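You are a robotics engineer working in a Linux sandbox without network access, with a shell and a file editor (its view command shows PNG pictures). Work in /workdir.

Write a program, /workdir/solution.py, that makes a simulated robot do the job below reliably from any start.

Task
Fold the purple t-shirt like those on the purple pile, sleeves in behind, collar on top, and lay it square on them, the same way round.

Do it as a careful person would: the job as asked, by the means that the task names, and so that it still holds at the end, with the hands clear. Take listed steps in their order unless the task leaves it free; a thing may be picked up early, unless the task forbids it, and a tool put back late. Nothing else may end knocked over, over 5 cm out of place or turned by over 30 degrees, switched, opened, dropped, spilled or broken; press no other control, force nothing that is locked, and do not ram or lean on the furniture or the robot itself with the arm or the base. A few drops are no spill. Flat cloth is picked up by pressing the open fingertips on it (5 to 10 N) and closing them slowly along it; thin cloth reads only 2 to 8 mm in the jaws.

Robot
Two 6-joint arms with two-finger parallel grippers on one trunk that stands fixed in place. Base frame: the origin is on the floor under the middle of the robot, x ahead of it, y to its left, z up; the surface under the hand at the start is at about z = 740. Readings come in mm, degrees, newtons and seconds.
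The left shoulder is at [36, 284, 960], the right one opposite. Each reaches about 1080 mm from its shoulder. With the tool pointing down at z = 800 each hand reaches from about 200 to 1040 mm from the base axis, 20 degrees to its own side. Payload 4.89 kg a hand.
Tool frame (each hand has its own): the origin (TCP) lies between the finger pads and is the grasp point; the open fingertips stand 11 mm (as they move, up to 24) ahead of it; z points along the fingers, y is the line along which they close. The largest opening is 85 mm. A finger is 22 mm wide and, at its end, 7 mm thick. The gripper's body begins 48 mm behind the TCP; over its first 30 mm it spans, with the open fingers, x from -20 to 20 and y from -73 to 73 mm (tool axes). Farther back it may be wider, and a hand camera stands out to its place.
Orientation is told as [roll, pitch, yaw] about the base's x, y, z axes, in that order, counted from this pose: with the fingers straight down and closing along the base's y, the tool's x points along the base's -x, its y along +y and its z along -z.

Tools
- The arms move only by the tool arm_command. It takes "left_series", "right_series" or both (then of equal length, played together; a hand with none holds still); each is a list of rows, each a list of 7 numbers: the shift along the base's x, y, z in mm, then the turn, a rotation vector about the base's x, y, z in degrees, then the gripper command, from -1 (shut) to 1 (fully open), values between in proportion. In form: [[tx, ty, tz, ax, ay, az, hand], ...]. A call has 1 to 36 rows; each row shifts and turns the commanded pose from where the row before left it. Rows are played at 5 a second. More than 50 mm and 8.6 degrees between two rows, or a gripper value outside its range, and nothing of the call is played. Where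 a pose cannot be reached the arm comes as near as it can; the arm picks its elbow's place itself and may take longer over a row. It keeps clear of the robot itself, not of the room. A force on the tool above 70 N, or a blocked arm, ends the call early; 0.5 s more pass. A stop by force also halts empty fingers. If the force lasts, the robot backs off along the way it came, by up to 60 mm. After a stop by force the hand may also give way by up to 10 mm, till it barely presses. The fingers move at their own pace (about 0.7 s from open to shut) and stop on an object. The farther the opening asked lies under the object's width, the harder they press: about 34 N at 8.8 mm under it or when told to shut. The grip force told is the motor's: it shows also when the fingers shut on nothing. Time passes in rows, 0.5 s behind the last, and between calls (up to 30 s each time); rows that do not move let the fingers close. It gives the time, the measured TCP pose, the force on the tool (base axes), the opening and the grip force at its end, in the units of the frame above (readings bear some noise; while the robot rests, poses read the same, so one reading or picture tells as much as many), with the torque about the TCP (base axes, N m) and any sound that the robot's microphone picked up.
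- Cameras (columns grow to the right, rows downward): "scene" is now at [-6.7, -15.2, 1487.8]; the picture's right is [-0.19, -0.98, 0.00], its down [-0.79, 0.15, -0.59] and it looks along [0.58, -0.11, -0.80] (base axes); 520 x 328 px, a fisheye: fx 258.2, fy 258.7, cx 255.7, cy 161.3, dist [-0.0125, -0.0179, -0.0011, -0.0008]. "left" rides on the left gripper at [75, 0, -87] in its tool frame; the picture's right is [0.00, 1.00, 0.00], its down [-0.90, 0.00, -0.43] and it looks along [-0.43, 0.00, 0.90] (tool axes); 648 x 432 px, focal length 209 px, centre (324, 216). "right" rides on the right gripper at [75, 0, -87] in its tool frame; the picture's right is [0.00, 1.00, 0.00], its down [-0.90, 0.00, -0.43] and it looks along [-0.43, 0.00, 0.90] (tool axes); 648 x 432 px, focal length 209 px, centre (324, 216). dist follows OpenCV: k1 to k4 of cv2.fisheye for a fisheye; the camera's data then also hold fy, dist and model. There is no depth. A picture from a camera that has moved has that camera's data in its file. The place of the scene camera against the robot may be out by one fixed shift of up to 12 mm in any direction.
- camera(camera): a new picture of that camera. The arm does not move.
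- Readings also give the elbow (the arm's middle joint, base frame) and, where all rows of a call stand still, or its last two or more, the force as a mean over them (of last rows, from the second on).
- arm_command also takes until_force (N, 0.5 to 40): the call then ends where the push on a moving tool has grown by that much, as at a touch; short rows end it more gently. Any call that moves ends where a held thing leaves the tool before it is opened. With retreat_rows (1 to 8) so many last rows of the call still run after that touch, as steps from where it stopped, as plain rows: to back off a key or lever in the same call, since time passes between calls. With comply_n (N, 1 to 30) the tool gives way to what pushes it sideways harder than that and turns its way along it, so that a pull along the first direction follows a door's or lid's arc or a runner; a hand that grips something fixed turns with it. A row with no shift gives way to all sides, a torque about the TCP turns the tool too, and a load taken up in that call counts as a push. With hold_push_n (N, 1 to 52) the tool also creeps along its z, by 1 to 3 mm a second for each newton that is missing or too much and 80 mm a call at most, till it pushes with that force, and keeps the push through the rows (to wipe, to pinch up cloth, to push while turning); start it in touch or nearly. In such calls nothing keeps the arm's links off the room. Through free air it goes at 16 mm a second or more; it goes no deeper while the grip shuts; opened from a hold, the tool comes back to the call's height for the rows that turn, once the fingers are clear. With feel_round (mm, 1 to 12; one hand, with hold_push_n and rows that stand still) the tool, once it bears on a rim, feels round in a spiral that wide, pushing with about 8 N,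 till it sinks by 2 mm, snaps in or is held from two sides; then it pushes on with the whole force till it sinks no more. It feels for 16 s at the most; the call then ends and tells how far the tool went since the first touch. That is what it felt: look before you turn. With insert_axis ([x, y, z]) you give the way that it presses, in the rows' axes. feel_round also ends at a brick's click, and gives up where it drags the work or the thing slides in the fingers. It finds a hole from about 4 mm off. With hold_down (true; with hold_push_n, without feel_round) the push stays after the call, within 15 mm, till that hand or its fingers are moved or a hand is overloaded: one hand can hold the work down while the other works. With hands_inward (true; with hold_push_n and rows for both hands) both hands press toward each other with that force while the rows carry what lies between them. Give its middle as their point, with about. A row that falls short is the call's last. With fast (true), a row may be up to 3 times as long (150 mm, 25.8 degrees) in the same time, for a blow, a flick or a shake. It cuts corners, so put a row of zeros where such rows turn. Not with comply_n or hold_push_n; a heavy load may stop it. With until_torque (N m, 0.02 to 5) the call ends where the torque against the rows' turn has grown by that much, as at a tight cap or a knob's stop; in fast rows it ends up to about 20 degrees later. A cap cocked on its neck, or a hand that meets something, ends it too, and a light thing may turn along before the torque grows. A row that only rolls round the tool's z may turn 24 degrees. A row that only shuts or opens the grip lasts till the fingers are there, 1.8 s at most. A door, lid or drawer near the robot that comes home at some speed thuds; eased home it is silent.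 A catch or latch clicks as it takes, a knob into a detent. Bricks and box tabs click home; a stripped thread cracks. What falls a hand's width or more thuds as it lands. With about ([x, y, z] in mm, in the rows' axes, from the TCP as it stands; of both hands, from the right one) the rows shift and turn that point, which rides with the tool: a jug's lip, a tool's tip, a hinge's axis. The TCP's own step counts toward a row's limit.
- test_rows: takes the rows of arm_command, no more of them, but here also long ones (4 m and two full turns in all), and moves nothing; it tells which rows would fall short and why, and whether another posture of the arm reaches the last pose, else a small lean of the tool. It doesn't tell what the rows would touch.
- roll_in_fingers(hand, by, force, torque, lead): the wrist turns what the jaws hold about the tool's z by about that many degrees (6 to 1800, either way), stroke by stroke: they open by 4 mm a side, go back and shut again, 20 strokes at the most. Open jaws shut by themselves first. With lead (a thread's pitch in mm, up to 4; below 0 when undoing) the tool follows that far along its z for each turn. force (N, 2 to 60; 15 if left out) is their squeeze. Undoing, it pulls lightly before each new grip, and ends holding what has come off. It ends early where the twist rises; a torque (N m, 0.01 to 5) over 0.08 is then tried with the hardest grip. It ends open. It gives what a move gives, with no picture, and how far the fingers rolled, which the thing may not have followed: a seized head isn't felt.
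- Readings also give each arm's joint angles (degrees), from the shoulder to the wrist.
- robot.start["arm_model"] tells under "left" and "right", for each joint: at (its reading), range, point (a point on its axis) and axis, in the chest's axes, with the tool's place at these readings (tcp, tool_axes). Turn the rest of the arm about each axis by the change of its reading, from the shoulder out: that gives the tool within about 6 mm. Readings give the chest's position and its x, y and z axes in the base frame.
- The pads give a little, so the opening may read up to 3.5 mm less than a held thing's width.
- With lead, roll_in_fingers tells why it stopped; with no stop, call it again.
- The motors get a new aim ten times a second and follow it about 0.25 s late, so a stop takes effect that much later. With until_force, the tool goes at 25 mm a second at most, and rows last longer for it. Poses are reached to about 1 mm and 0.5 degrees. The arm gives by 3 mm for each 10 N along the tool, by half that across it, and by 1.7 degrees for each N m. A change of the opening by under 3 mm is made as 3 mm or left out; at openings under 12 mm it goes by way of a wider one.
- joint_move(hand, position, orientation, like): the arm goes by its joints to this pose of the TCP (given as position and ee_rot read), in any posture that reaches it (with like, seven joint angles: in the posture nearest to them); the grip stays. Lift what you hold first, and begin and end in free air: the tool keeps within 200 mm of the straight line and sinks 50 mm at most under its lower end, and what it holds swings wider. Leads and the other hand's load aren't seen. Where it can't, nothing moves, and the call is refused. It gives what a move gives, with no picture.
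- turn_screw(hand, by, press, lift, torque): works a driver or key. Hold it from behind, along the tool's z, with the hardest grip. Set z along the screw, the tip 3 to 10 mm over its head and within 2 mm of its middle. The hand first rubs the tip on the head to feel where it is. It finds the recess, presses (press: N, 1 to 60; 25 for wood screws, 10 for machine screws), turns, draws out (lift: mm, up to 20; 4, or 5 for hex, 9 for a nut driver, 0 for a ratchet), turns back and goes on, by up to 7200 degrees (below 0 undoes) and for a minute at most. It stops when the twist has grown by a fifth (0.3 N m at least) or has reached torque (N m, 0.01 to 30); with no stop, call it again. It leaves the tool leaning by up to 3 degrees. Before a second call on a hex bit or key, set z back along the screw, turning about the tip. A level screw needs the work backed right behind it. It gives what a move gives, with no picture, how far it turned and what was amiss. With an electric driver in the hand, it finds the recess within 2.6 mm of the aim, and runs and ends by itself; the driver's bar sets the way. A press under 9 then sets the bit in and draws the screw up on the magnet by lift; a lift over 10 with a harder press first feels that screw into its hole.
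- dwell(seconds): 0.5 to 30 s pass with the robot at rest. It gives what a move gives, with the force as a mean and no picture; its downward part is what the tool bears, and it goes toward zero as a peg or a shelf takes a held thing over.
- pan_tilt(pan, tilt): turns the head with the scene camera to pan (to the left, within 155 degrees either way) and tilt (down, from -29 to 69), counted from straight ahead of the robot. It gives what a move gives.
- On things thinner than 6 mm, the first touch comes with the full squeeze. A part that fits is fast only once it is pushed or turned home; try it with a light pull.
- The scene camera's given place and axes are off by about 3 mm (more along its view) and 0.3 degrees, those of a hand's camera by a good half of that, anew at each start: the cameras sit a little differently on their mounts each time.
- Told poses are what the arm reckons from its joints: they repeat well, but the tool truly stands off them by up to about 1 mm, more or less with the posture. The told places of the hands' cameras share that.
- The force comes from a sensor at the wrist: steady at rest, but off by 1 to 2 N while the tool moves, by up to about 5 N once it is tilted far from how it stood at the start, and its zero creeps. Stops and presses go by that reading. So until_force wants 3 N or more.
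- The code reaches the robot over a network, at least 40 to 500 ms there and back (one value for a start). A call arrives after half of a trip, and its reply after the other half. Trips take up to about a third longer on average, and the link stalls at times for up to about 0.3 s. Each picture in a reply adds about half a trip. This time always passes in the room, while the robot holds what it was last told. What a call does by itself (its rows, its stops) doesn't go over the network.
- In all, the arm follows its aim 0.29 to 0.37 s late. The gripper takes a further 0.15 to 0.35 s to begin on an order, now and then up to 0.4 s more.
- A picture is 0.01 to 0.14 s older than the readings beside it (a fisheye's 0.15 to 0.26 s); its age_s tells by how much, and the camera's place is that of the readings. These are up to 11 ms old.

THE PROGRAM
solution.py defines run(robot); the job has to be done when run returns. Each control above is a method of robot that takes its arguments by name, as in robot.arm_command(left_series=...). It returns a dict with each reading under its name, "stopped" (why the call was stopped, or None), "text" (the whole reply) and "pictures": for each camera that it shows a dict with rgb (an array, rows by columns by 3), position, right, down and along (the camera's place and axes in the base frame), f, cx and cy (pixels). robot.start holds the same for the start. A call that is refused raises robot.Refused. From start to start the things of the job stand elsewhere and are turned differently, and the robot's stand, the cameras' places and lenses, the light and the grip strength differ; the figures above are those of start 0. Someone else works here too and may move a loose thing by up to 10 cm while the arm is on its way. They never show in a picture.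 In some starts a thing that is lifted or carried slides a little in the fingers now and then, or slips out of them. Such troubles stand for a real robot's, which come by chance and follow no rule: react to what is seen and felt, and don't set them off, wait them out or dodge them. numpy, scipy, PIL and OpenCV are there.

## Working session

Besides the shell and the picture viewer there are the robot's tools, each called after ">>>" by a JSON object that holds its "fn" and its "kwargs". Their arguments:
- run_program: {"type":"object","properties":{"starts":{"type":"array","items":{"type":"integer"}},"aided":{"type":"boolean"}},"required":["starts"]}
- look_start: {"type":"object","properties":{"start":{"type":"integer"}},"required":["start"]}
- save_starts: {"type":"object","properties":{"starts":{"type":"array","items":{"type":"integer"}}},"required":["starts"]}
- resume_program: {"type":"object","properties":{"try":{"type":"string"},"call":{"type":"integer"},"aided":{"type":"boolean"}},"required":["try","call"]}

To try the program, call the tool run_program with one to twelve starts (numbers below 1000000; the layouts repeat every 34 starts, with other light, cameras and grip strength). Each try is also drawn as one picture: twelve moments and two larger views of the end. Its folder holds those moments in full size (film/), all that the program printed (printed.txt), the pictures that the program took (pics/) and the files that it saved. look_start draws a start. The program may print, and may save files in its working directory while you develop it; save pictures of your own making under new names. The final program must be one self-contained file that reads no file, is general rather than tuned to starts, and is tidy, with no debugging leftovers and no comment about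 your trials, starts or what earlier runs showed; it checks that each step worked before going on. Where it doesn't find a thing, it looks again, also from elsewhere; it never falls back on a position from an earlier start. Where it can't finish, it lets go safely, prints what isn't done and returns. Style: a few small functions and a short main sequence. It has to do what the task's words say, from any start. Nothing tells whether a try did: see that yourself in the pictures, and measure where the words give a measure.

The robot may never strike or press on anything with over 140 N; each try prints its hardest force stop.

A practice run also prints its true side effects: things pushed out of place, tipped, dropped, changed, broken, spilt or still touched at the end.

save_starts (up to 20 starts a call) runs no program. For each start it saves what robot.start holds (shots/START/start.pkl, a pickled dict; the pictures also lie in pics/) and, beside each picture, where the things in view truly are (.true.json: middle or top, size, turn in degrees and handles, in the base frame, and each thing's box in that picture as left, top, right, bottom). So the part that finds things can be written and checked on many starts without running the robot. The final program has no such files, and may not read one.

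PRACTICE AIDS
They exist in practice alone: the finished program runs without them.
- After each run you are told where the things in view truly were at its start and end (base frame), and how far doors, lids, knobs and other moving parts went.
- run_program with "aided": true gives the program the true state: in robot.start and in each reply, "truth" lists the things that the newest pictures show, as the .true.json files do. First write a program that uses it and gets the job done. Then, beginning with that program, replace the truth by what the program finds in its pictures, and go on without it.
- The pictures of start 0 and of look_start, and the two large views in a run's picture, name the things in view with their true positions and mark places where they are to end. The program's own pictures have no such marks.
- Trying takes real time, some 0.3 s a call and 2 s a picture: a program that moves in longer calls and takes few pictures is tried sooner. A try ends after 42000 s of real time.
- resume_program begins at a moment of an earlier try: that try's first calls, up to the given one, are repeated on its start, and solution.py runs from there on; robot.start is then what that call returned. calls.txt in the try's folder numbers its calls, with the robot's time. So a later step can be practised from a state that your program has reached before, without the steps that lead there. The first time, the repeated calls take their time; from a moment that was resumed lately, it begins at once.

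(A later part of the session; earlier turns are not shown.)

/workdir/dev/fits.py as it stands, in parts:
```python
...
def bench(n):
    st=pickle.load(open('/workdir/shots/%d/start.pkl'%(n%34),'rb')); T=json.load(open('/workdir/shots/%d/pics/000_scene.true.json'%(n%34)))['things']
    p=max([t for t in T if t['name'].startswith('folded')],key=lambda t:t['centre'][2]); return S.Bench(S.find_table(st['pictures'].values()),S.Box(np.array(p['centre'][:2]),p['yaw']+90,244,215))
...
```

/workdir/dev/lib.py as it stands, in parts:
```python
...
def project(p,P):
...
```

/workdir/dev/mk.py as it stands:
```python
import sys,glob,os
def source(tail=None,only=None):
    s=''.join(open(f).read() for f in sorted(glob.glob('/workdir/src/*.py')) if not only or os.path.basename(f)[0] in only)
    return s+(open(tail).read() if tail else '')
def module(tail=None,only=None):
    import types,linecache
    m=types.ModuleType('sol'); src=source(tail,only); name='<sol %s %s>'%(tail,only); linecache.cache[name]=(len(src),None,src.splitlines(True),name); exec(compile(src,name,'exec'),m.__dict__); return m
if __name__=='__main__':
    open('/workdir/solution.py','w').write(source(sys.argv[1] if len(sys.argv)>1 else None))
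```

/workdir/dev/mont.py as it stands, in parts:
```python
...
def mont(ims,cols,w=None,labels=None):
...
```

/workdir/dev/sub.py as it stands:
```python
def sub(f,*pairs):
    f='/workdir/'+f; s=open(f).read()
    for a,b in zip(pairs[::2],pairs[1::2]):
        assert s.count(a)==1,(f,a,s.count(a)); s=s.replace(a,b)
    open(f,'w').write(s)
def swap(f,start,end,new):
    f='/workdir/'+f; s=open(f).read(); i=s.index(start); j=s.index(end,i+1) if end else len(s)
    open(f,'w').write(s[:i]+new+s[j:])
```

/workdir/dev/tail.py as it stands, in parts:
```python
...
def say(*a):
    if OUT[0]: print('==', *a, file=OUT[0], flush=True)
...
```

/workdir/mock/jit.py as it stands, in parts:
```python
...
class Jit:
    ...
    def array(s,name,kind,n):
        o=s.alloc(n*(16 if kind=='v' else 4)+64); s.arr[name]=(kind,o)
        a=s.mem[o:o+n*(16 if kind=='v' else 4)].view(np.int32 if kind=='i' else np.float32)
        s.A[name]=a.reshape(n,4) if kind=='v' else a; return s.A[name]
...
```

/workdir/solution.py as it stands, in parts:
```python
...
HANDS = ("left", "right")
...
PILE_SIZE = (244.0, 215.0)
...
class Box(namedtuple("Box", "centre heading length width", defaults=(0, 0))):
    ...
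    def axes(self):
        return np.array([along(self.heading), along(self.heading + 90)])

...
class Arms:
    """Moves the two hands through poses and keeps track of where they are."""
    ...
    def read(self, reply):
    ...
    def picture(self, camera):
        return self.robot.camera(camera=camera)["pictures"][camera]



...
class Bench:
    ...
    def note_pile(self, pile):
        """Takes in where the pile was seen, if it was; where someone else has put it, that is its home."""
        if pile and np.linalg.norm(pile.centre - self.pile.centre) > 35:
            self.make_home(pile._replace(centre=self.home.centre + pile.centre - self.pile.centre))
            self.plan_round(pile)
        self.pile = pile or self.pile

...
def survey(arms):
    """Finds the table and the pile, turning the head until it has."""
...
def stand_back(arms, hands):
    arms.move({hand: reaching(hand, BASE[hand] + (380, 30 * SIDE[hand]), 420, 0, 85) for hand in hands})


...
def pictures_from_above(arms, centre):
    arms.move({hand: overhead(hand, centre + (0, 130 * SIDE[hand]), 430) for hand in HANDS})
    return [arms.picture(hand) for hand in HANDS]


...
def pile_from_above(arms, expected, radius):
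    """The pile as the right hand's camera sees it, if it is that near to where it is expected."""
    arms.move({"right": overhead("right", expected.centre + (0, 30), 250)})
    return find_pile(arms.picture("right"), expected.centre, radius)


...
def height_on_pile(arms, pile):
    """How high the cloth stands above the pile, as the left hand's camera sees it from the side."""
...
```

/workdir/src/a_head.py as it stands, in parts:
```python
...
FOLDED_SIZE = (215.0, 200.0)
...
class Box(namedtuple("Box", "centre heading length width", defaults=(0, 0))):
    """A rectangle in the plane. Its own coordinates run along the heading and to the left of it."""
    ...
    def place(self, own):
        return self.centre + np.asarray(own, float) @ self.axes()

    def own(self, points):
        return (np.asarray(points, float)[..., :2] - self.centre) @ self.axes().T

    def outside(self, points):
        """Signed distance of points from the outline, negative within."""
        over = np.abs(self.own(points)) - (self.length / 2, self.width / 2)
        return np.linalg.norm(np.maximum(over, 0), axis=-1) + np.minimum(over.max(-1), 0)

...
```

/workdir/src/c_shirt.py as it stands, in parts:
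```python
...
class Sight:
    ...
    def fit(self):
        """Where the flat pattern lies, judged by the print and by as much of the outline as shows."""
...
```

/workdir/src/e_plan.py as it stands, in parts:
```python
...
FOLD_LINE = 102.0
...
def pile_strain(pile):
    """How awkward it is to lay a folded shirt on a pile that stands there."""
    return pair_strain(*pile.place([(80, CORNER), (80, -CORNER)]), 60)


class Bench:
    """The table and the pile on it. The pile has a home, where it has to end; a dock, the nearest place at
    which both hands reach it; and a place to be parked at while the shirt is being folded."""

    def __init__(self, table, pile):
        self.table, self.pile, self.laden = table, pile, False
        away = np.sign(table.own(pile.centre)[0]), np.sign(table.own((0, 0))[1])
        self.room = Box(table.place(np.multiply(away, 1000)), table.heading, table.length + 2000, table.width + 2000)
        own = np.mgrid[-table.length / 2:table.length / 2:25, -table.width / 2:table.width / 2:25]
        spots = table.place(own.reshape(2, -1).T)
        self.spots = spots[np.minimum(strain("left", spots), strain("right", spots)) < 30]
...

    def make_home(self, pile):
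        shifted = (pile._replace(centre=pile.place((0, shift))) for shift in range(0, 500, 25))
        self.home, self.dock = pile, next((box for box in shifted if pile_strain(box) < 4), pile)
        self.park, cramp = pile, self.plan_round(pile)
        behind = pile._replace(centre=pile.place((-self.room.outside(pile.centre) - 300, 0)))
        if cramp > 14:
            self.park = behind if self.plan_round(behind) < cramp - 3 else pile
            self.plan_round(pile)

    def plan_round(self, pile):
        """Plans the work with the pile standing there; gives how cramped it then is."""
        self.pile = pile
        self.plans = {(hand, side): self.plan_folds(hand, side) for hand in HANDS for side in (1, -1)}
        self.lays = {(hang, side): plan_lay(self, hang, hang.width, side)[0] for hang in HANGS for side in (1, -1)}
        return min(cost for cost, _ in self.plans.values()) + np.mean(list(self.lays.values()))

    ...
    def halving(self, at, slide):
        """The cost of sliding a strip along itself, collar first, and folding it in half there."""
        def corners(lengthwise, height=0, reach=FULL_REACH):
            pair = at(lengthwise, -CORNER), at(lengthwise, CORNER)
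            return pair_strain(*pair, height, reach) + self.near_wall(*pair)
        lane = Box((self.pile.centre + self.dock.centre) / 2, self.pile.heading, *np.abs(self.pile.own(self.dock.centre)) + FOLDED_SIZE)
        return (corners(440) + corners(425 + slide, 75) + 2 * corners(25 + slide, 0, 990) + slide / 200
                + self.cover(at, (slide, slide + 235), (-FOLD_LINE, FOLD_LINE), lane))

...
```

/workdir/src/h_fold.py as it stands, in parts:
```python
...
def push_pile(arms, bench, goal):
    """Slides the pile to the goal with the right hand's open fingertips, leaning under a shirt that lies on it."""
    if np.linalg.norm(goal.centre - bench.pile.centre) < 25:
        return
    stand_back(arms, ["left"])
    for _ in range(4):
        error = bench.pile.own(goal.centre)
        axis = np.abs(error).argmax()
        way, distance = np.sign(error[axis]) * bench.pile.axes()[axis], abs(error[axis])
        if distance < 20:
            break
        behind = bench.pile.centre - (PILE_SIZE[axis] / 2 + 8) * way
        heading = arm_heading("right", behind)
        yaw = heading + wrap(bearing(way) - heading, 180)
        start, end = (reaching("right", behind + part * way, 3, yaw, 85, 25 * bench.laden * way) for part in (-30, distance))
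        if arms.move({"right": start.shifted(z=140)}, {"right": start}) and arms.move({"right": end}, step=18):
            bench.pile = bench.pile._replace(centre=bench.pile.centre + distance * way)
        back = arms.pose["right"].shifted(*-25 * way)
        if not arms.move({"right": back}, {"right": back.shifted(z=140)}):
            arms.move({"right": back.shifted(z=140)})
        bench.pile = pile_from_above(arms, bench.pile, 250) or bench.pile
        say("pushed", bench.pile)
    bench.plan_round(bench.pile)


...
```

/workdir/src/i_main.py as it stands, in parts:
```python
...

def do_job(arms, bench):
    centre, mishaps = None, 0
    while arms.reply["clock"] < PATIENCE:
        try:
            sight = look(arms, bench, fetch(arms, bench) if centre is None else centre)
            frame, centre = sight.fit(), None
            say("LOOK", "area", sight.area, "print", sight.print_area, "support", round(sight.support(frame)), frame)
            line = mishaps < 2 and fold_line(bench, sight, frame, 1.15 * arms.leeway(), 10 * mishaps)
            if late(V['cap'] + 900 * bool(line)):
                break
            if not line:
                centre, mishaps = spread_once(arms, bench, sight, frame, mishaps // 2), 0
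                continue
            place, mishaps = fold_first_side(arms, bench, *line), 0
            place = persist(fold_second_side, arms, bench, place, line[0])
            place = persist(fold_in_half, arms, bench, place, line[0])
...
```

```bash
cd /workdir; python3 - <<'E'
import sys; sys.path.insert(0,'dev')
from sub import *
swap('src/e_plan.py',"    def make_home(self, pile):","    def plan_round(self, pile):",'''    def make_home(self, pile):
        shifted = (pile._replace(centre=pile.place((0, shift))) for shift in range(0, 500, 25))
        self.home, self.dock = pile, next((box for box in shifted if pile_strain(box) < 4), pile)
        self.park, cramp = None, self.plan_round(pile)
        if cramp > 14:
            behind = pile._replace(centre=pile.place((-self.room.outside(pile.centre) - 300, 0)))
            self.park = behind if self.plan_round(behind) < cramp - 3 else None
            self.plan_round(pile)

    def lane(self, goal):
        """The ground that the pile sweeps on its way to the goal."""
        return Box((self.pile.centre + goal.centre) / 2, self.pile.heading, *np.abs(self.pile.own(goal.centre)) + FOLDED_SIZE)

''')
sub('src/e_plan.py',"        lane = Box((self.pile.centre + self.dock.centre) / 2, self.pile.heading, *np.abs(self.pile.own(self.dock.centre)) + FOLDED_SIZE)\n","",
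"(-FOLD_LINE, FOLD_LINE), lane))","(-FOLD_LINE, FOLD_LINE), self.lane(self.dock)))",
"which both hands reach it; and a place to be parked at while the shirt is being folded.","which both hands reach it; and, where room is short, a place to be parked at while the shirt is being folded.")
sub('src/i_main.py',"def do_job(arms, bench):",'''def make_room(arms, bench, sight):
    """Slides the bare pile to its parking place, if it has one and the shirt is not in the way."""
    bench.laden = bench.laden and bench.pile.outside(sight.points).min() < 45
    if bench.park and bench.lane(bench.park).outside(sight.points).min() > 45:
        push_pile(arms, bench, bench.park)


def do_job(arms, bench):''',
"            frame, centre = sight.fit(), None\n","            frame, centre = sight.fit(), None\n            make_room(arms, bench, sight)\n")
E
python3 dev/mk.py dev/tail.py; cat mock/full.py; cat dev/layouts.py
```

```text
from world import *
from par import pmap
import time,os,io,re
def heap(W,seed):
    f='/tmp/heap_%d.npy'%seed; c=W.c
    if not os.path.exists(f):
        r=np.random.RandomState(seed); c.flat((5000,5000),r.uniform(0,360),r.choice([-1,1])); c.run(.2); A=c.A; k=r.randint(len(c.tri)); p=c.X[c.tri[k]].mean(0)
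        A['AI'][:3]=c.tri[k]; A['AW'][0]=(1/3,1/3,1/3,.3); c.j.set(na=1); ph=r.rand()*6
        path=[p+(0,0,z) for z in np.arange(0,600,7)]; path+=[path[-1]]*30; path+=[p+(45*np.sin(z/55+ph)*min(1,(600-z)/99),45*np.cos(z/55+ph)*min(1,(600-z)/99),z) for z in np.arange(600,40,-4)]
        for a,b in zip(path,path[1:]): A['A0'][0,:3]=a; A['A1'][0,:3]=b; c.run(.02)
        c.j.set(na=0); c.run(1); np.save(f,c.X.copy()); print('heap',seed,c.cross())
    X=np.load(f); X[:,:2]-=(X[:,:2].min(0)+X[:,:2].max(0))/2; X[:,:2]+=W.tee['centre'][:2]
    while W.pile.outside(X).min()<25: X[:,:2]+=W.pile.axes()[1]*10
    c.put(X); c.run(0.3)
def one(n,seed,V={},flat=None,**kw):
    S=mk.module('/workdir/dev/tail.py'); S.V.update(V); S.OUT[0]=open('/tmp/mock_%d_%d.txt'%(n,seed),'w'); np.set_printoptions(suppress=True,precision=1,linewidth=200)
    W=World(n,seed,**kw); ims=[]
    if flat==1:
        r=np.random.RandomState(seed); B=S.Bench(W.table,W.pile); h=r.uniform(0,360)
        _,F=B.best([h],lambda h,at:10*B.cover(at,(-230,230),(-250,250))+S.strain('left',at(0,0),900)+S.strain('right',at(0,0),1000)); flat=(F.centre,h,r.choice([1,-1]))
    if flat: W.c.flat(*flat); W.c.run(0.3)
    else: heap(W,seed)
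    W.begin(); look=S.look
    def spy(*a,**k):
        r=look(*a,**k); ims.append(W.top(half=330,res=2.6)); return r
    S.look=spy; t=time.time(); S.run_plain(S.Log(W)); ims.append(W.top(W.pile.centre,200,400/253))
    print(n,seed,'t=%.0f real=%.0f'%(W.t,time.time()-t),W.notes,W.neat() if W.pile.outside(W.c.X.mean(0))<0 else None,flush=True); return ims
def show(R,n=8):
    R=[r or [] for r in R]; cv2.imwrite('/tmp/m.png',mont(sum([(r[:n-1]+r[n-1:][-1:]+[np.zeros((9,9,3),np.uint8)]*n)[:n] for r in R],[]),n))
if __name__=='__main__':
    show(pmap(one,[tuple(map(int,a.split(':'))) for a in sys.argv[1:]]))
import sys,pickle,os;sys.path[:0]=['/workdir/dev','/workdir/mock']
from world import *
def all_layouts():
    f='/workdir/dev/layouts.pkl'
    if not os.path.exists(f):
        L=[]
        for n in range(34):
            st,P,tee,T=layout(n); L.append(dict(table=tuple(T),pile=tuple(P[0]),tee=tee))
        pickle.dump(L,open(f,'wb'))
    return pickle.load(open(f,'rb'))
def px(p,k=7.): p=np.asarray(p,float); return np.stack([(1100-p[...,1])/k,(1500-p[...,0])/k],-1).astype(np.int32)
def canvas(l,k=7.):
    im=np.full((int(1600/k),int(1950/k),3),255,np.uint8); T=S0.Box(*l['table']); P=S0.Box(*l['pile'])
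    cv2.fillPoly(im,[px(T.corners(),k)],(170,210,240)); cv2.fillPoly(im,[px(P.corners(),k)],(180,60,150)); cv2.line(im,px(P.centre,k),px(P.place((122,0)),k),(255,255,255),1)
    for h,c in zip(HANDS,((255,0,0),(0,0,255))):
        for r in(300,895,1035): cv2.circle(im,px(S0.BASE[h],k),int(r/k),c,1)
    return im
if __name__=='__main__':
    ims=[]
    for n,l in enumerate(all_layouts()):
        im=canvas(l); cv2.fillPoly(im,[px(np.array(l['tee']['corners'])[:,:2])],(220,150,200)); ims.append(im); P=S0.Box(*l['pile'])
        print(n,np.round(P.centre),round(P.heading),'L far/near',[round(np.linalg.norm(P.place(q)-S0.BASE['left'])) for q in((95,80),(-95,80))],'R',[round(np.linalg.norm(P.place(q)-S0.BASE['right'])) for q in((95,-80),(-95,-80))])
    cv2.imwrite('/tmp/m.png',mont(ims,7,None,range(34)))
```

```bash
cd /workdir; cat > dev/e6.py <<'E'


def run_plain(robot):
    arms = Arms(robot); bench = survey(arms)
    say("home", bench.home, "dock", bench.dock, "park", bench.park)
    if bench.park:
        push_pile(arms, bench, bench.park)
    push_pile(arms, bench, bench.dock)
    bench.note_pile(pile_from_above(arms, bench.pile, 150))
    pictures_from_above(arms, bench.pile.centre)
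    height_on_pile(arms, bench.pile)
    bench.laden = True
    push_pile(arms, bench, bench.home)
    arms.picture("scene")
    stand_back(arms, HANDS)
E
python3 - <<'E'
import sys; sys.path.insert(0,'dev')
import mk
open('solution.py','w').write(mk.source('dev/tail.py')+open('dev/e6.py').read())
E
python3 -c "import solution"
```

```text
(no output)
```

>>> {"fn": "run_program", "kwargs": {"starts": [1,6,13,19,28,14,23,29], "aided": true}}

```text
start 1: the program ran to its end; ended at 120 s after 40 calls; force stops 0; side effects: none; picture: runs/019_start1/film.png
truly, at the start (base frame, mm): purple t-shirt middle [687.0, 4.0, 766.0], its own corners (two of the hem, then the upper outer ends) [[655.0, 100.0, 742.0], [661.0, -66.0, 742.0], [688.0, -64.0, 756.0], [722.0, 74.0, 741.0]], the middle of its top edge [721.0, -116.0, 748.0], 20% lying open; folded purple t-shirt middle [526.0, -178.0, 771.0], turned -129.0 degrees; folded purple t-shirt middle [541.0, -180.0, 750.0], turned -131.0 degrees
truly, at the end (base frame, mm): purple t-shirt middle [687.0, 4.0, 766.0], its own corners (two of the hem, then the upper outer ends) [[655.0, 100.0, 742.0], [661.0, -66.0, 742.0], [688.0, -64.0, 756.0], [722.0, 74.0, 741.0]], the middle of its top edge [721.0, -116.0, 748.0], 20% lying open

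start 6: the program ran to its end; ended at 94 s after 36 calls; force stops 0; side effects: none; picture: runs/019_start6/film.png
truly, at the start (base frame, mm): purple t-shirt middle [797.0, 40.0, 766.0], its own corners (two of the hem, then the upper outer ends) [[806.0, 140.0, 742.0], [744.0, -14.0, 742.0], [770.0, -23.0, 756.0], [857.0, 90.0, 741.0]], the middle of its top edge [780.0, -84.0, 748.0], 20% lying open; folded purple t-shirt middle [610.0, -174.0, 771.0], turned -138.0 degrees; folded purple t-shirt middle [617.0, -180.0, 750.0], turned -141.0 degrees
truly, at the end (base frame, mm): purple t-shirt middle [797.0, 40.0, 766.0], its own corners (two of the hem, then the upper outer ends) [[806.0, 140.0, 742.0], [744.0, -14.0, 742.0], [770.0, -23.0, 756.0], [857.0, 90.0, 741.0]], the middle of its top edge [780.0, -84.0, 748.0], 20% lying open

start 13: the program ran to its end; ended at 112 s after 40 calls; force stops 0; side effects: none; picture: runs/019_start13/film.png
truly, at the start (base frame, mm): purple t-shirt middle [751.0, 63.0, 766.0], its own corners (two of the hem, then the upper outer ends) [[686.0, 139.0, 742.0], [753.0, -13.0, 742.0], [777.0, 0.0, 756.0], [757.0, 141.0, 741.0]], the middle of its top edge [828.0, -36.0, 748.0], 20% lying open; folded purple t-shirt middle [461.0, -62.0, 771.0], turned -134.0 degrees; folded purple t-shirt middle [470.0, -65.0, 750.0], turned -137.0 degrees
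truly, at the end (base frame, mm): purple t-shirt middle [751.0, 63.0, 766.0], its own corners (two of the hem, then the upper outer ends) [[686.0, 139.0, 742.0], [753.0, -13.0, 742.0], [777.0, 0.0, 756.0], [757.0, 141.0, 741.0]], the middle of its top edge [828.0, -36.0, 748.0], 20% lying open

start 19: the program ran to its end; ended at 29 s after 12 calls; force stops 0; side effects: none; picture: runs/019_start19/film.png
truly, at the start (base frame, mm): purple t-shirt middle [514.0, 270.0, 766.0], its own corners (two of the hem, then the upper outer ends) [[435.0, 333.0, 742.0], [530.0, 197.0, 742.0], [552.0, 214.0, 756.0], [505.0, 348.0, 741.0]], the middle of its top edge [608.0, 188.0, 748.0], 20% lying open; folded purple t-shirt middle [469.0, -7.0, 771.0], turned -96.0 degrees; folded purple t-shirt middle [478.0, -10.0, 750.0], turned -99.0 degrees
truly, at the end (base frame, mm): purple t-shirt middle [514.0, 270.0, 766.0], its own corners (two of the hem, then the upper outer ends) [[435.0, 333.0, 742.0], [530.0, 197.0, 742.0], [552.0, 214.0, 756.0], [505.0, 348.0, 741.0]], the middle of its top edge [608.0, 188.0, 748.0], 20% lying open

start 28: the program ran to its end; ended at 123 s after 45 calls; force stops 0; side effects: none; picture: runs/019_start28/film.png
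truly, at the start (base frame, mm): purple t-shirt middle [821.0, -16.0, 766.0], its own corners (two of the hem, then the upper outer ends) [[778.0, 75.0, 742.0], [803.0, -90.0, 742.0], [830.0, -84.0, 756.0], [847.0, 57.0, 741.0]], the middle of its top edge [869.0, -132.0, 748.0], 20% lying open; folded purple t-shirt middle [585.0, -243.0, 771.0], turned -143.0 degrees; folded purple t-shirt middle [589.0, -253.0, 750.0], turned -146.0 degrees
truly, at the end (base frame, mm): purple t-shirt middle [821.0, -16.0, 766.0], its own corners (two of the hem, then the upper outer ends) [[778.0, 75.0, 742.0], [803.0, -90.0, 742.0], [830.0, -84.0, 756.0], [847.0, 57.0, 741.0]], the middle of its top edge [869.0, -132.0, 748.0], 20% lying open

start 14: the program ran to its end; ended at 73 s after 25 calls; force stops 0; side effects: none; picture: runs/019_start14/film.png
truly, at the start (base frame, mm): purple t-shirt middle [708.0, -169.0, 766.0], its own corners (two of the hem, then the upper outer ends) [[640.0, -95.0, 742.0], [712.0, -244.0, 742.0], [736.0, -231.0, 756.0], [711.0, -91.0, 741.0]], the middle of its top edge [788.0, -265.0, 748.0], 20% lying open; folded purple t-shirt middle [784.0, -458.0, 771.0], turned -95.0 degrees
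truly, at the end (base frame, mm): purple t-shirt middle [711.0, -241.0, 761.0], its own corners (two of the hem, then the upper outer ends) [[654.0, -93.0, 742.0], [688.0, -273.0, 742.0], [716.0, -335.0, 759.0], [783.0, -151.0, 741.0]], the middle of its top edge [767.0, -343.0, 751.0], 23% lying open

start 23: the program ran to its end; ended at 108 s after 40 calls; force stops 0; side effects: none; picture: runs/019_start23/film.png
truly, at the start (base frame, mm): purple t-shirt middle [702.0, 56.0, 766.0], its own corners (two of the hem, then the upper outer ends) [[650.0, 142.0, 742.0], [690.0, -19.0, 742.0], [717.0, -11.0, 756.0], [721.0, 131.0, 741.0]], the middle of its top edge [760.0, -55.0, 748.0], 20% lying open; folded purple t-shirt middle [527.0, -161.0, 771.0], turned -142.0 degrees; folded purple t-shirt middle [531.0, -170.0, 750.0], turned -145.0 degrees
truly, at the end (base frame, mm): purple t-shirt middle [702.0, 56.0, 766.0], its own corners (two of the hem, then the upper outer ends) [[650.0, 142.0, 742.0], [690.0, -19.0, 742.0], [717.0, -11.0, 756.0], [721.0, 131.0, 741.0]], the middle of its top edge [760.0, -55.0, 748.0], 20% lying open

start 29: the program ran to its end; ended at 26 s after 12 calls; force stops 0; side effects: none; picture: runs/019_start29/film.png
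truly, at the start (base frame, mm): purple t-shirt middle [493.0, 203.0, 766.0], its own corners (two of the hem, then the upper outer ends) [[411.0, 260.0, 742.0], [515.0, 130.0, 742.0], [535.0, 148.0, 756.0], [480.0, 280.0, 741.0]], the middle of its top edge [593.0, 127.0, 748.0], 20% lying open; folded purple t-shirt middle [399.0, -122.0, 771.0], turned -92.0 degrees; folded purple t-shirt middle [408.0, -120.0, 750.0], turned -94.0 degrees
truly, at the end (base frame, mm): purple t-shirt middle [493.0, 203.0, 766.0], its own corners (two of the hem, then the upper outer ends) [[411.0, 260.0, 742.0], [515.0, 130.0, 742.0], [535.0, 148.0, 756.0], [480.0, 280.0, 741.0]], the middle of its top edge [593.0, 127.0, 748.0], 20% lying open
```

```bash
cd /workdir; for s in 1 6 13 19 28 14 23 29; do echo "--- $s"; grep -E "^==|  P |!" runs/019_start$s/log.txt | grep -v "cap" | cut -c1-230; done
```

```text
--- 1
     P [([526.0, -178.0, 771.0], -39.0), ([541.0, -180.0, 750.0], -41.0)]
== home Box(centre=array([ 517.7, -180.8]), heading=320.358338611934, length=211.93078506224165, width=198.2568898207015) dock Box(centre=array([ 517.7, -180.8]), heading=320.358338611934, length=211.93078506224165, width=198.2568
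== pushed Box(centre=array([ 728.8, -316. ]), heading=334.20635636361226, length=227.24306312350382, width=194.86858816108804)
== pushed Box(centre=array([ 707.1, -347.6]), heading=330.0496938239346, length=226.08917626148937, width=195.8416163646546)
== pushed Box(centre=array([ 519.7, -236. ]), heading=328.83105942627105, length=251.63124298751032, width=196.54593117614468)
== pushed Box(centre=array([ 544. , -199.2]), heading=326.77200255226523, length=254.08237423113354, width=194.46252190676887)
== pushed Box(centre=array([ 507.4, -166.4]), heading=325.3014792980046, length=254.91723231293193, width=198.06903268089556)
== side view [0 0 0 0 0 0 3 7 9 7 4 3 4 3 1 0 0 0 0 0 0 0 0 0 0] 8.0
--- 6
     P [([610.0, -174.0, 771.0], -48.0), ([617.0, -180.0, 750.0], -51.0)]
== home Box(centre=array([ 595.6, -158.3]), heading=311.1475587520989, length=216.23973213133613, width=198.49397654737746) dock Box(centre=array([ 595.6, -158.3]), heading=311.1475587520989, length=216.23973213133613, width=198.4
== pushed Box(centre=array([ 784.2, -346.9]), heading=322.51504320002556, length=219.44395616988163, width=195.15375345492052)
== pushed Box(centre=array([ 600.4, -201.4]), heading=321.67580684487723, length=252.5120325852399, width=196.45894620503182)
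== pushed Box(centre=array([ 618.9, -179.9]), heading=319.375407630104, length=255.40153122321627, width=192.7040288135922)
== pushed Box(centre=array([ 590.8, -150.6]), heading=318.0063300071496, length=256.3235889475521, width=192.6871656001582)
== side view [0 0 0 0 0 0 6 7 5 3 3 3 3 1 0 0 0 1 0 0 0 0 0 0 0] 6.0
--- 13
     P [([461.0, -62.0, 771.0], -44.0), ([470.0, -65.0, 750.0], -47.0)]
== home Box(centre=array([440.7, -57.2]), heading=313.71718295568826, length=211.80997385389574, width=194.94121184490407) dock Box(centre=array([440.7, -57.2]), heading=313.71718295568826, length=211.80997385389574, width=194.941
== pushed Box(centre=array([ 692.2, -268.6]), heading=330.42525203805855, length=230.19362692247856, width=194.69779252487842)
== pushed Box(centre=array([ 666.1, -305.4]), heading=326.038467310978, length=229.019555386526, width=196.15141264085892)
== pushed Box(centre=array([ 423. , -132.7]), heading=322.234320753575, length=254.17848876598498, width=199.75785260893147)
== pushed Box(centre=array([465.3, -81.3]), heading=319.9803045846028, length=254.17985084013273, width=192.32217471330011)
== pushed Box(centre=array([429.9, -43. ]), heading=317.4892982661765, length=255.49585406497394, width=192.46712511330102)
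== side view [ 0  0  0  0  0  0  9 20 23 22 21 22 23 20 18 16 17 18 17 15 13  4  0  0  0] 23.0
--- 19
     P [([469.0, -7.0, 771.0], -6.0), ([478.0, -10.0, 750.0], -9.0)]
== home Box(centre=array([456.7,  -2. ]), heading=352.8139148614023, length=216.29146949547953, width=194.9725541143278) dock Box(centre=array([456.7,  -2. ]), heading=352.8139148614023, length=216.29146949547953, width=194.972554
== side view [ 0  0  0  2  5 10 14 17 21 25 29 34 36 32 29 28 24 19 14 12 11  0  0  0  0] 34.0
--- 28
     P [([585.0, -243.0, 771.0], -53.0), ([589.0, -253.0, 750.0], -56.0)]
== home Box(centre=array([ 581.9, -249.4]), heading=305.522981747904, length=223.0491409868779, width=200.2912717512211) dock Box(centre=array([ 581.9, -249.4]), heading=305.522981747904, length=223.0491409868779, width=200.291271
== pushed Box(centre=array([ 768.9, -433.9]), heading=325.35752308516885, length=237.15995849911954, width=197.7374388502496)
== pushed Box(centre=array([ 733.8, -473.6]), heading=321.3953932617975, length=235.12217727274538, width=199.65848827364331)
== pushed Box(centre=array([ 547.8, -322.2]), heading=319.77546411357275, length=244.7540642829832, width=199.64064272670478)
== pushed Box(centre=array([ 598.1, -262.5]), heading=319.26409539795475, length=245.4118623701684, width=196.02763189030767)
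== pushed Box(centre=array([ 570.9, -228. ]), heading=315.1239837711437, length=246.43460606787363, width=196.10739235874655)
== pushed Box(centre=array([ 588.1, -242.2]), heading=316.44105890815956, length=213.39396983561463, width=197.91783624091775)
== side view [ 0  0  0  0  0  1  6 11 11  8  6  7  7  6  4  4  4  4  4  3  0  0  0  0  0] 10.0
--- 14
     P [([784.0, -458.0, 771.0], -5.0)]
== home Box(centre=array([ 766.5, -453.7]), heading=354.0859302991868, length=220.99525423094968, width=202.33197443988715) dock Box(centre=array([ 782. , -304.5]), heading=354.0859302991868, length=220.99525423094968, width=202.3
== pushed Box(centre=array([ 797.5, -303.1]), heading=353.9188636327695, length=209.81068084789706, width=206.685278446852)
== side view [ 0  0  0  1  3  3  4  5  7  8 11 12 11 12 14 16 17 18 19 21 22 23 23 24 24] 24.0
== pushed Box(centre=array([ 778.4, -448.9]), heading=355.18795474971904, length=214.24792595587945, width=202.97130422213002)
--- 23
     P [([527.0, -161.0, 771.0], -52.0), ([531.0, -170.0, 750.0], -55.0)]
== home Box(centre=array([ 507.9, -162.1]), heading=305.7359570072095, length=211.4855259664412, width=197.97257241489334) dock Box(centre=array([ 507.9, -162.1]), heading=305.7359570072095, length=211.4855259664412, width=197.972
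== pushed Box(centre=array([ 708.3, -352.5]), heading=326.4469482484745, length=239.19958473102207, width=198.3560031051524)
== pushed Box(centre=array([ 674.2, -398.4]), heading=324.3964569536346, length=237.4837869800272, width=199.51341388639958)
== pushed Box(centre=array([ 475. , -252.8]), heading=322.38615826190386, length=249.47249477911086, width=201.86959508160862)
== pushed Box(centre=array([ 530.8, -181.8]), heading=320.7999916796903, length=250.7015445398493, width=195.50835208786125)
== pushed Box(centre=array([ 499.8, -147.6]), heading=317.61096275874445, length=251.62042777615042, width=194.7745015911969)
== side view [0 0 0 0 0 0 4 8 6 4 2 3 3 2 0 0 0 0 0 0 0 0 0 0 0] 7.0
--- 29
     P [([399.0, -122.0, 771.0], -2.0), ([408.0, -120.0, 750.0], -4.0)]
== home Box(centre=array([ 399.3, -118.7]), heading=357.12976562002274, length=216.740413966189, width=197.00932897663276) dock Box(centre=array([ 399.3, -118.7]), heading=357.12976562002274, length=216.740413966189, width=197.009
== side view [ 0  0  8 11 13 18 18 20 22 24 26 28 31 33 31 27 24 22 15  9  5  3  0  0  0] 32.0
```

```bash
cd /workdir; ls runs/019_start1/pics runs/019_start19/pics | tr '\n' ' '; cat dev/mont.py | head -20; grep -E "^#" runs/019_start1/log.txt | cut -c1-200
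```

```text
runs/019_start1/pics: 000_left.json 000_left.png 000_right.json 000_right.png 000_scene.json 000_scene.png 002_scene.json 002_scene.png 011_right.json 011_right.png 017_right.json 017_right.png 027_right.json 027_right.png 033_right.json 033_right.png 040_right.json 040_right.png 043_right.json 043_right.png 046_left.json 046_left.png 047_right.json 047_right.png 049_left.json 049_left.png 052_scene.json 052_scene.png  runs/019_start19/pics: 000_left.json 000_left.png 000_right.json 000_right.png 000_scene.json 000_scene.png 002_scene.json 002_scene.png 005_right.json 005_right.png 007_left.json 007_left.png 009_right.json 009_right.png 011_left.json 011_left.png 014_scene.json 014_scene.png import cv2,numpy as np,sys
def mont(ims,cols,w=None,labels=None):
    out=[]
    for i,im in enumerate(ims):
        if isinstance(im,str): im=cv2.imread(im)
        if w: im=cv2.resize(im,(w,int(im.shape[0]*w/im.shape[1])),interpolation=cv2.INTER_AREA if w<im.shape[1] else cv2.INTER_CUBIC)
        im=im.copy()
        if labels: 
            cv2.putText(im,str(labels[i]),(4,16),0,0.5,(0,0,0),3);cv2.putText(im,str(labels[i]),(4,16),0,0.5,(0,255,255),1)
        out.append(im)
    H=max(i.shape[0] for i in out);W=max(i.shape[1] for i in out)
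    rows=(len(out)+cols-1)//cols
    M=np.zeros((rows*H,cols*W,3),np.uint8)
    for i,im in enumerate(out): M[i//cols*H:i//cols*H+im.shape[0],i%cols*W:i%cols*W+im.shape[1]]=im
    return M
if __name__=='__main__':
    o,cols,w=sys.argv[1],int(sys.argv[2]),int(sys.argv[3]);f=sys.argv[4:]
    cv2.imwrite(o,mont(f,cols,w,[x[-24:] for x in f]))
#0 start t=0.0 real=0 l(693 353 1058|0 0 0|F 0 0 0|o 85.1) r(581 -270 1082|0 0 0|F 0 0 0|o 85.1) 
#1 pan_ti  t=1.5 real=1 l(693 353 1058|0 0 0|F 0 0 -0|o 85.1) r(581 -270 1082|0 0 0|F 0 0 0|o 85.1) 
#2 camera scene
#3 arm_co  t=21.2 real=36 l(440 450 1182|-0 -0 0|F 0 0 0|o 85.1) r(581 -270 1083|0 0 0|F -1 1 -0|o 85.1) 
#4 arm_co  t=24.3 real=38 l(440 450 1182|0 0 0|F 0 0 0|o 85.1) r(395 -79 765|-0 0 -40|F -0 0 1|o 85.1) 
#5 arm_co  t=28.7 real=45 l(440 450 1182|0 0 0|F 0 0 -0|o 85.1) r(612 -258 767|0 0 -40|F -3 3 7|o 86.1) 
#6 arm_co  t=30.6 real=47 l(440 450 1182|0 0 0|F 0 0 -0|o 85.1) r(593 -243 904|0 0 -40|F -1 0 -0|o 85.1) 
#7 arm_co  t=35.2 real=51 l(440 450 1182|0 0 0|F 0 0 0|o 85.1) r(712 -312 1014|0 -0 90|F 0 0 0|o 85.1) 
#8 camera right
#9 arm_co  t=38.6 real=54 l(440 450 1182|0 0 0|F -0 0 -1|o 85.1) r(792 -184 765|-0 0 64|F 0 -1 -0|o 85.1) 
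#10 arm_co  t=40.6 real=57 l(440 450 1182|0 0 0|F 0 -0 -0|o 85.1) r(767 -239 767|-0 0 64|F 2 4 6|o 85.7) 
#11 arm_co  t=42.6 real=59 l(440 450 1182|0 0 0|F 0 -0 0|o 85.1) r(777 -218 905|-0 0 64|F -0 0 0|o 85.1) 
#12 arm_co  t=44.6 real=60 l(440 450 1182|0 0 0|F 0 -0 0|o 85.1) r(715 -314 1011|0 -0 90|F -0 0 -0|o 85.1) 
#13 camera right
#14 arm_co  t=52.1 real=74 l(440 451 1182|0 0 0|F 0 -0 0|o 85.1) r(715 -314 1011|0 -0 90|F -0 0 -0|o 85.1) 
#15 arm_co  t=57.1 real=77 l(440 451 1182|0 0 0|F 0 -0 -0|o 85.1) r(846 -427 766|0 0 -30|F 0 0 -0|o 85.1) 
#16 arm_co  t=61.5 real=84 l(440 451 1182|0 0 0|F 0 -0 -0|o 85.1) r(606 -290 770|0 -0 -30|F 4 -2 8|o 86.8) 
#17 arm_co  t=63.4 real=87 l(440 451 1182|0 0 0|F 0 -0 0|o 85.1) r(626 -302 873|0 -0 -30|F -0 -0 -0|o 85.1) stopped in row 4 (right hand): the held thing left the tool; the commanded pose is now the m
#18 arm_co  t=64.7 real=87 l(440 451 1182|0 0 0|F 0 0 0|o 85.1) r(628 -303 909|0 -1 -30|F 0 -0 -0|o 85.1) 
#19 arm_co  t=68.8 real=90 l(440 451 1182|0 0 0|F 1 -0 -0|o 85.1) r(493 -194 1013|-0 0 90|F 0 -0 0|o 85.1) 
#20 camera right
#21 arm_co  t=72.7 real=93 l(440 451 1182|0 0 0|F 0 -0 0|o 85.1) r(444 -361 765|0 0 59|F -0 0 0|o 85.1) 
#22 arm_co  t=74.8 real=95 l(440 451 1182|0 0 0|F 0 -0 0|o 85.1) r(485 -295 766|-0 0 59|F -2 -2 4|o 85.1) 
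#23 arm_co  t=76.8 real=97 l(440 451 1182|0 0 0|F 0 -0 0|o 85.1) r(472 -316 904|0 -0 59|F -1 0 0|o 85.1) 
#24 arm_co  t=78.9 real=99 l(440 451 1182|0 0 0|F 0 0 0|o 85.1) r(544 -166 1012|0 0 90|F 0 0 -0|o 85.1) 
#25 camera right
#26 arm_co  t=84.8 real=103 l(440 451 1182|0 0 0|F -0 -1 -0|o 85.1) r(678 -287 766|-0 -0 -33|F 0 -0 1|o 85.1) 
#27 arm_co  t=86.7 real=105 l(440 451 1182|0 0 0|F -0 -0 -0|o 85.1) r(628 -254 769|-0 -0 -33|F 5 -4 10|o 86.1) 
#28 arm_co  t=88.7 real=107 l(440 451 1182|0 0 0|F 0 0 0|o 85.1) r(646 -266 904|0 0 -33|F -0 -0 0|o 85.1) 
#29 arm_co  t=93.1 real=110 l(440 451 1182|0 0 0|F 0 -0 0|o 85.1) r(518 -151 1013|-0 0 90|F 0 0 0|o 85.1) 
#30 camera right
#31 arm_co  t=100.8 real=120 l(440 451 1182|0 0 0|F 0 -0 0|o 85.1) r(508 -137 1012|-0 0 90|F 1 0 0|o 85.1) 
#32 camera right
#33 arm_co  t=106.1 real=124 l(506 -35 1193|0 -0 -90|F 0 0 0|o 85.1) r(506 -295 1192|0 0 90|F 0 -0 -0|o 85.1) 
#34 camera left
#35 camera right
#36 arm_co  t=111.3 real=128 l(380 2 865|0 -65 -53|F -1 -0 -1|o 85.1) r(507 -295 1192|-0 0 90|F 0 -0 -0|o 85.1) 
#37 camera left
#38 arm_co  t=114.1 real=130 l(380 1 1063|0 -65 -53|F -1 -0 -2|o 85.1) r(506 -294 1192|0 0 90|F 0 0 -0|o 85.1) 
#39 camera scene
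#40 arm_co  t=119.3 real=134 l(441 450 1182|0 0 0|F 0 0 0|o 85.1) r(440 -450 1183|0 -0 0|F -0 -0 -1|o 85.1) 
```

View /workdir/runs/019_start1/film.png

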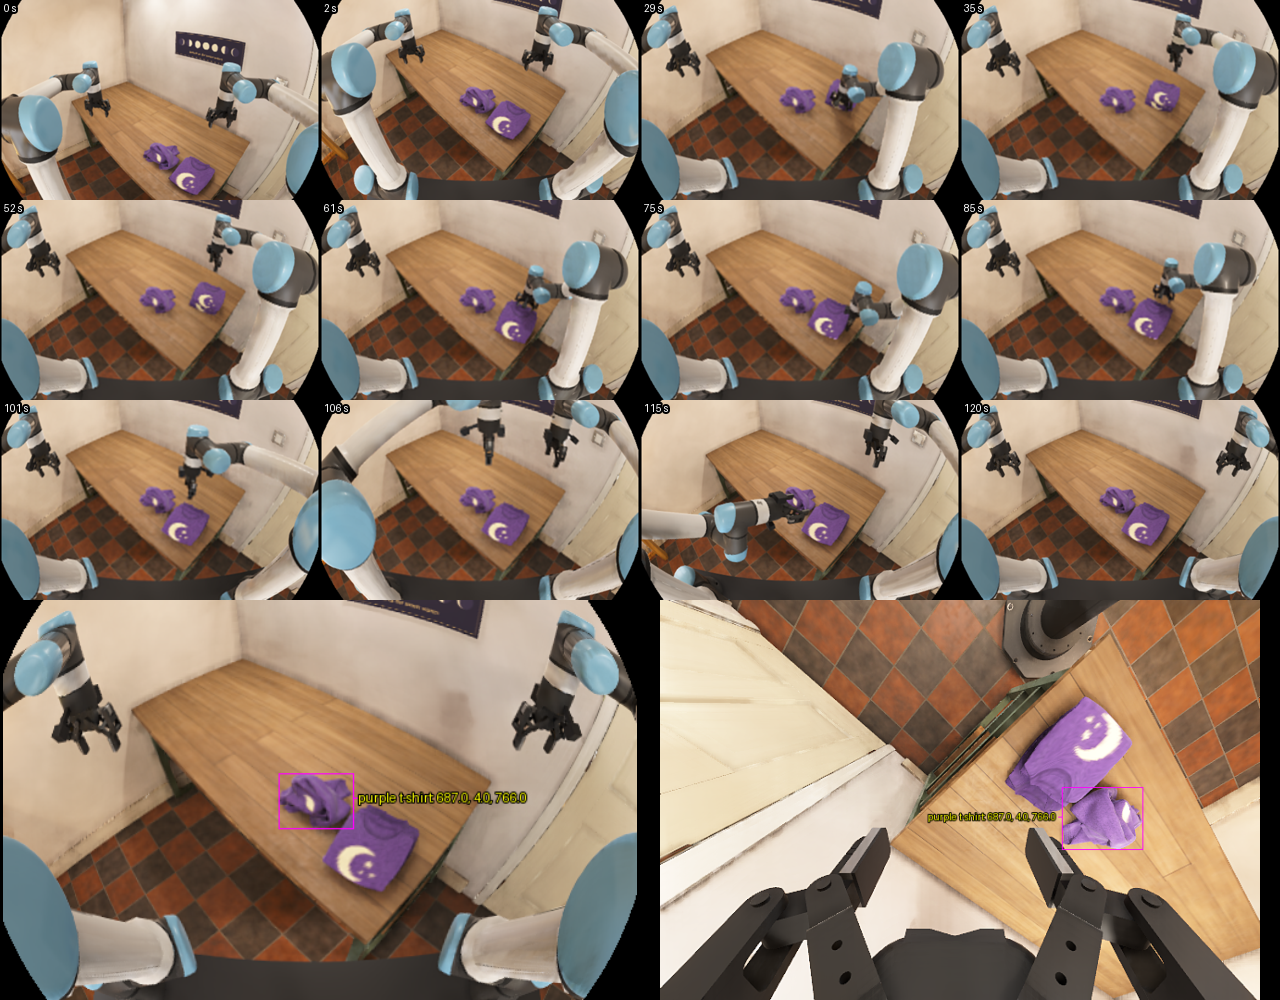

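```bash
cd /workdir; cat > /tmp/p1.py <<'E'
import sys,glob,json,re;sys.path[:0]=['/workdir/dev','/workdir']
import cv2,numpy as np,solution as S
from mont import mont
def load(f):
    j=json.load(open(f[:-4]+'.json')); j['rgb']=cv2.imread(f)[...,::-1]; return j
ims=[];lab=[]
for s in sys.argv[1:]:
    d='/workdir/runs/019_start'+s
    L=[l for l in open(d+'/log.txt') if l.startswith('== pushed')]
    F=sorted(glob.glob(d+'/pics/*_right.png'))[1:]
    row=[]
    for l,f in zip(L,F):
        c=np.array([float(x) for x in re.search(r'\[(.*?)\]',l).group(1).split(',')]); h=float(re.search(r'heading=([\d.]+)',l).group(1))
        P=load(f); a,b=np.mgrid[190:-190:-1.6,170:-170:-1.6]; pts=S.Box(c,h).place(np.dstack([a,b])); pts=np.dstack([pts,np.full(a.shape,775.)]).astype(np.float32)
        row.append(cv2.remap(np.ascontiguousarray(P['rgb']),S.project(P,pts),None,1)[...,::-1])
    row=(row+[np.zeros((9,9,3),np.uint8)]*6)[:6]; ims+=row; lab+=[s]*6
cv2.imwrite('/tmp/m.png',mont(ims,6,None,lab))
E
rm -f /tmp/m.png; head -c 600 runs/019_start1/pics/011_right.json; python3 /tmp/p1.py 1 6 28 14
```

```text
{"position": [712.8, -387.5, 1101.1], "right": [-1.0, -0.0004, 0.0014], "down": [0.0002, 0.9014, 0.433], "along": [-0.0015, 0.433, -0.9014], "f": 208.8, "cx": 324.0, "cy": 216.0, "age_s": 0.041}
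```

View /tmp/m.png

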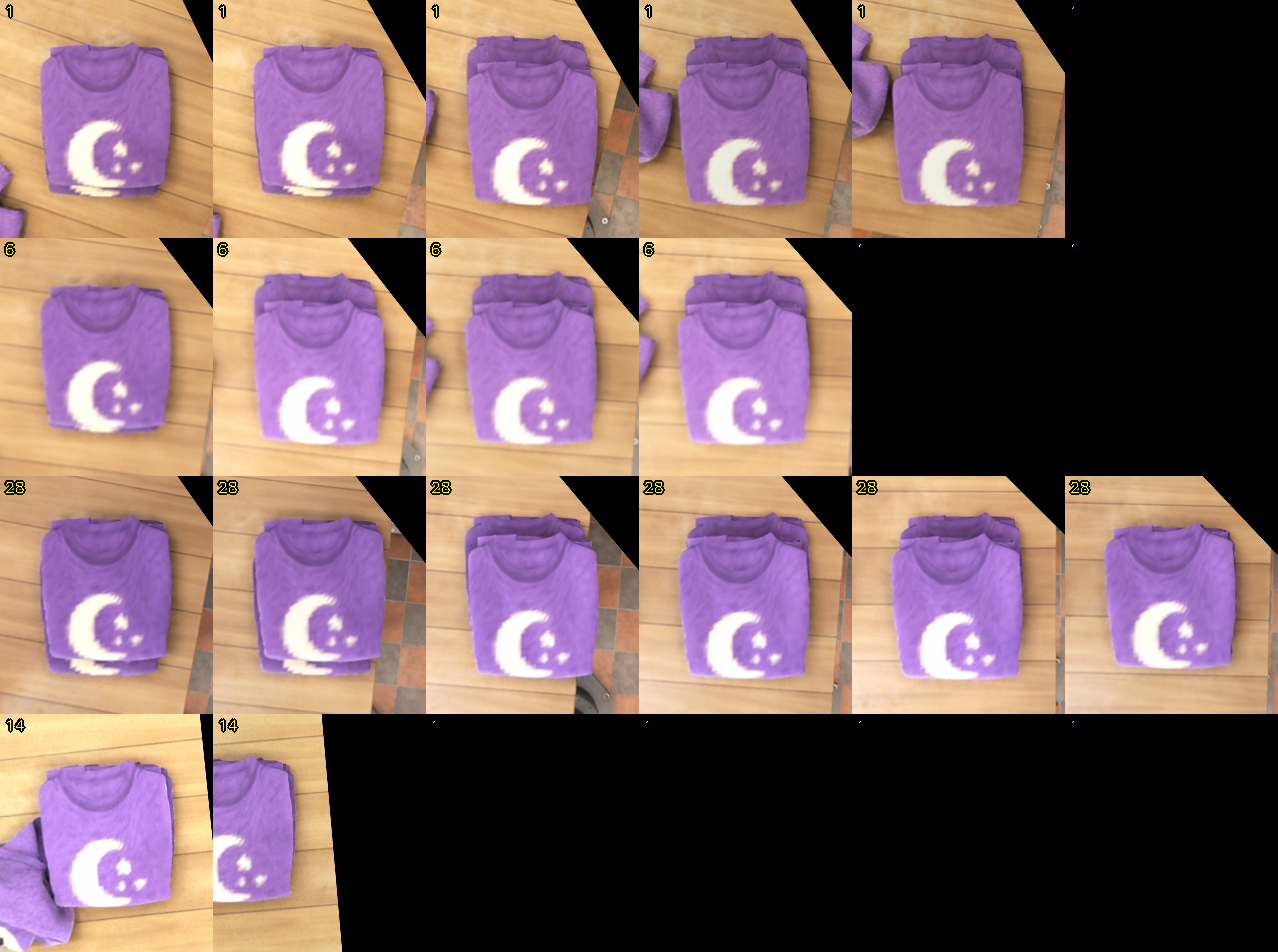

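```bash
cd /workdir; python3 - <<'E'
import sys; sys.path.insert(0,'dev')
from sub import *
sub('src/h_fold.py',"""        error = bench.pile.own(goal.centre)
        axis = np.abs(error).argmax()
        way, distance = np.sign(error[axis]) * bench.pile.axes()[axis], abs(error[axis])
        if distance < 20:
            break
        behind = bench.pile.centre - (PILE_SIZE[axis] / 2 + 8) * way
""","""        error = -goal.own(bench.pile.centre)
        axis = np.abs(error).argmax()
        way, distance = np.sign(error[axis]) * goal.axes()[axis], abs(error[axis])
        if distance < 15:
            break
        behind = bench.pile.centre - (FOLDED_SIZE[axis] / 2 + 13) * way
""","behind + part * way, 3, yaw, 85, 25 * bench.laden * way) for part in (-30, distance))","behind + part * way, 6 * bench.laden - 8, yaw, 85, 25 * bench.laden * way) for part in (-40, distance))")
import mk
open('solution.py','w').write(mk.source('dev/tail.py')+open('dev/e6.py').read())
E
rm -f /tmp/m.png; python3 dev/mont.py /tmp/m.png 2 600 runs/019_start1/pics/049_left.png runs/019_start19/pics/011_left.png
```

```text
(no output)
```

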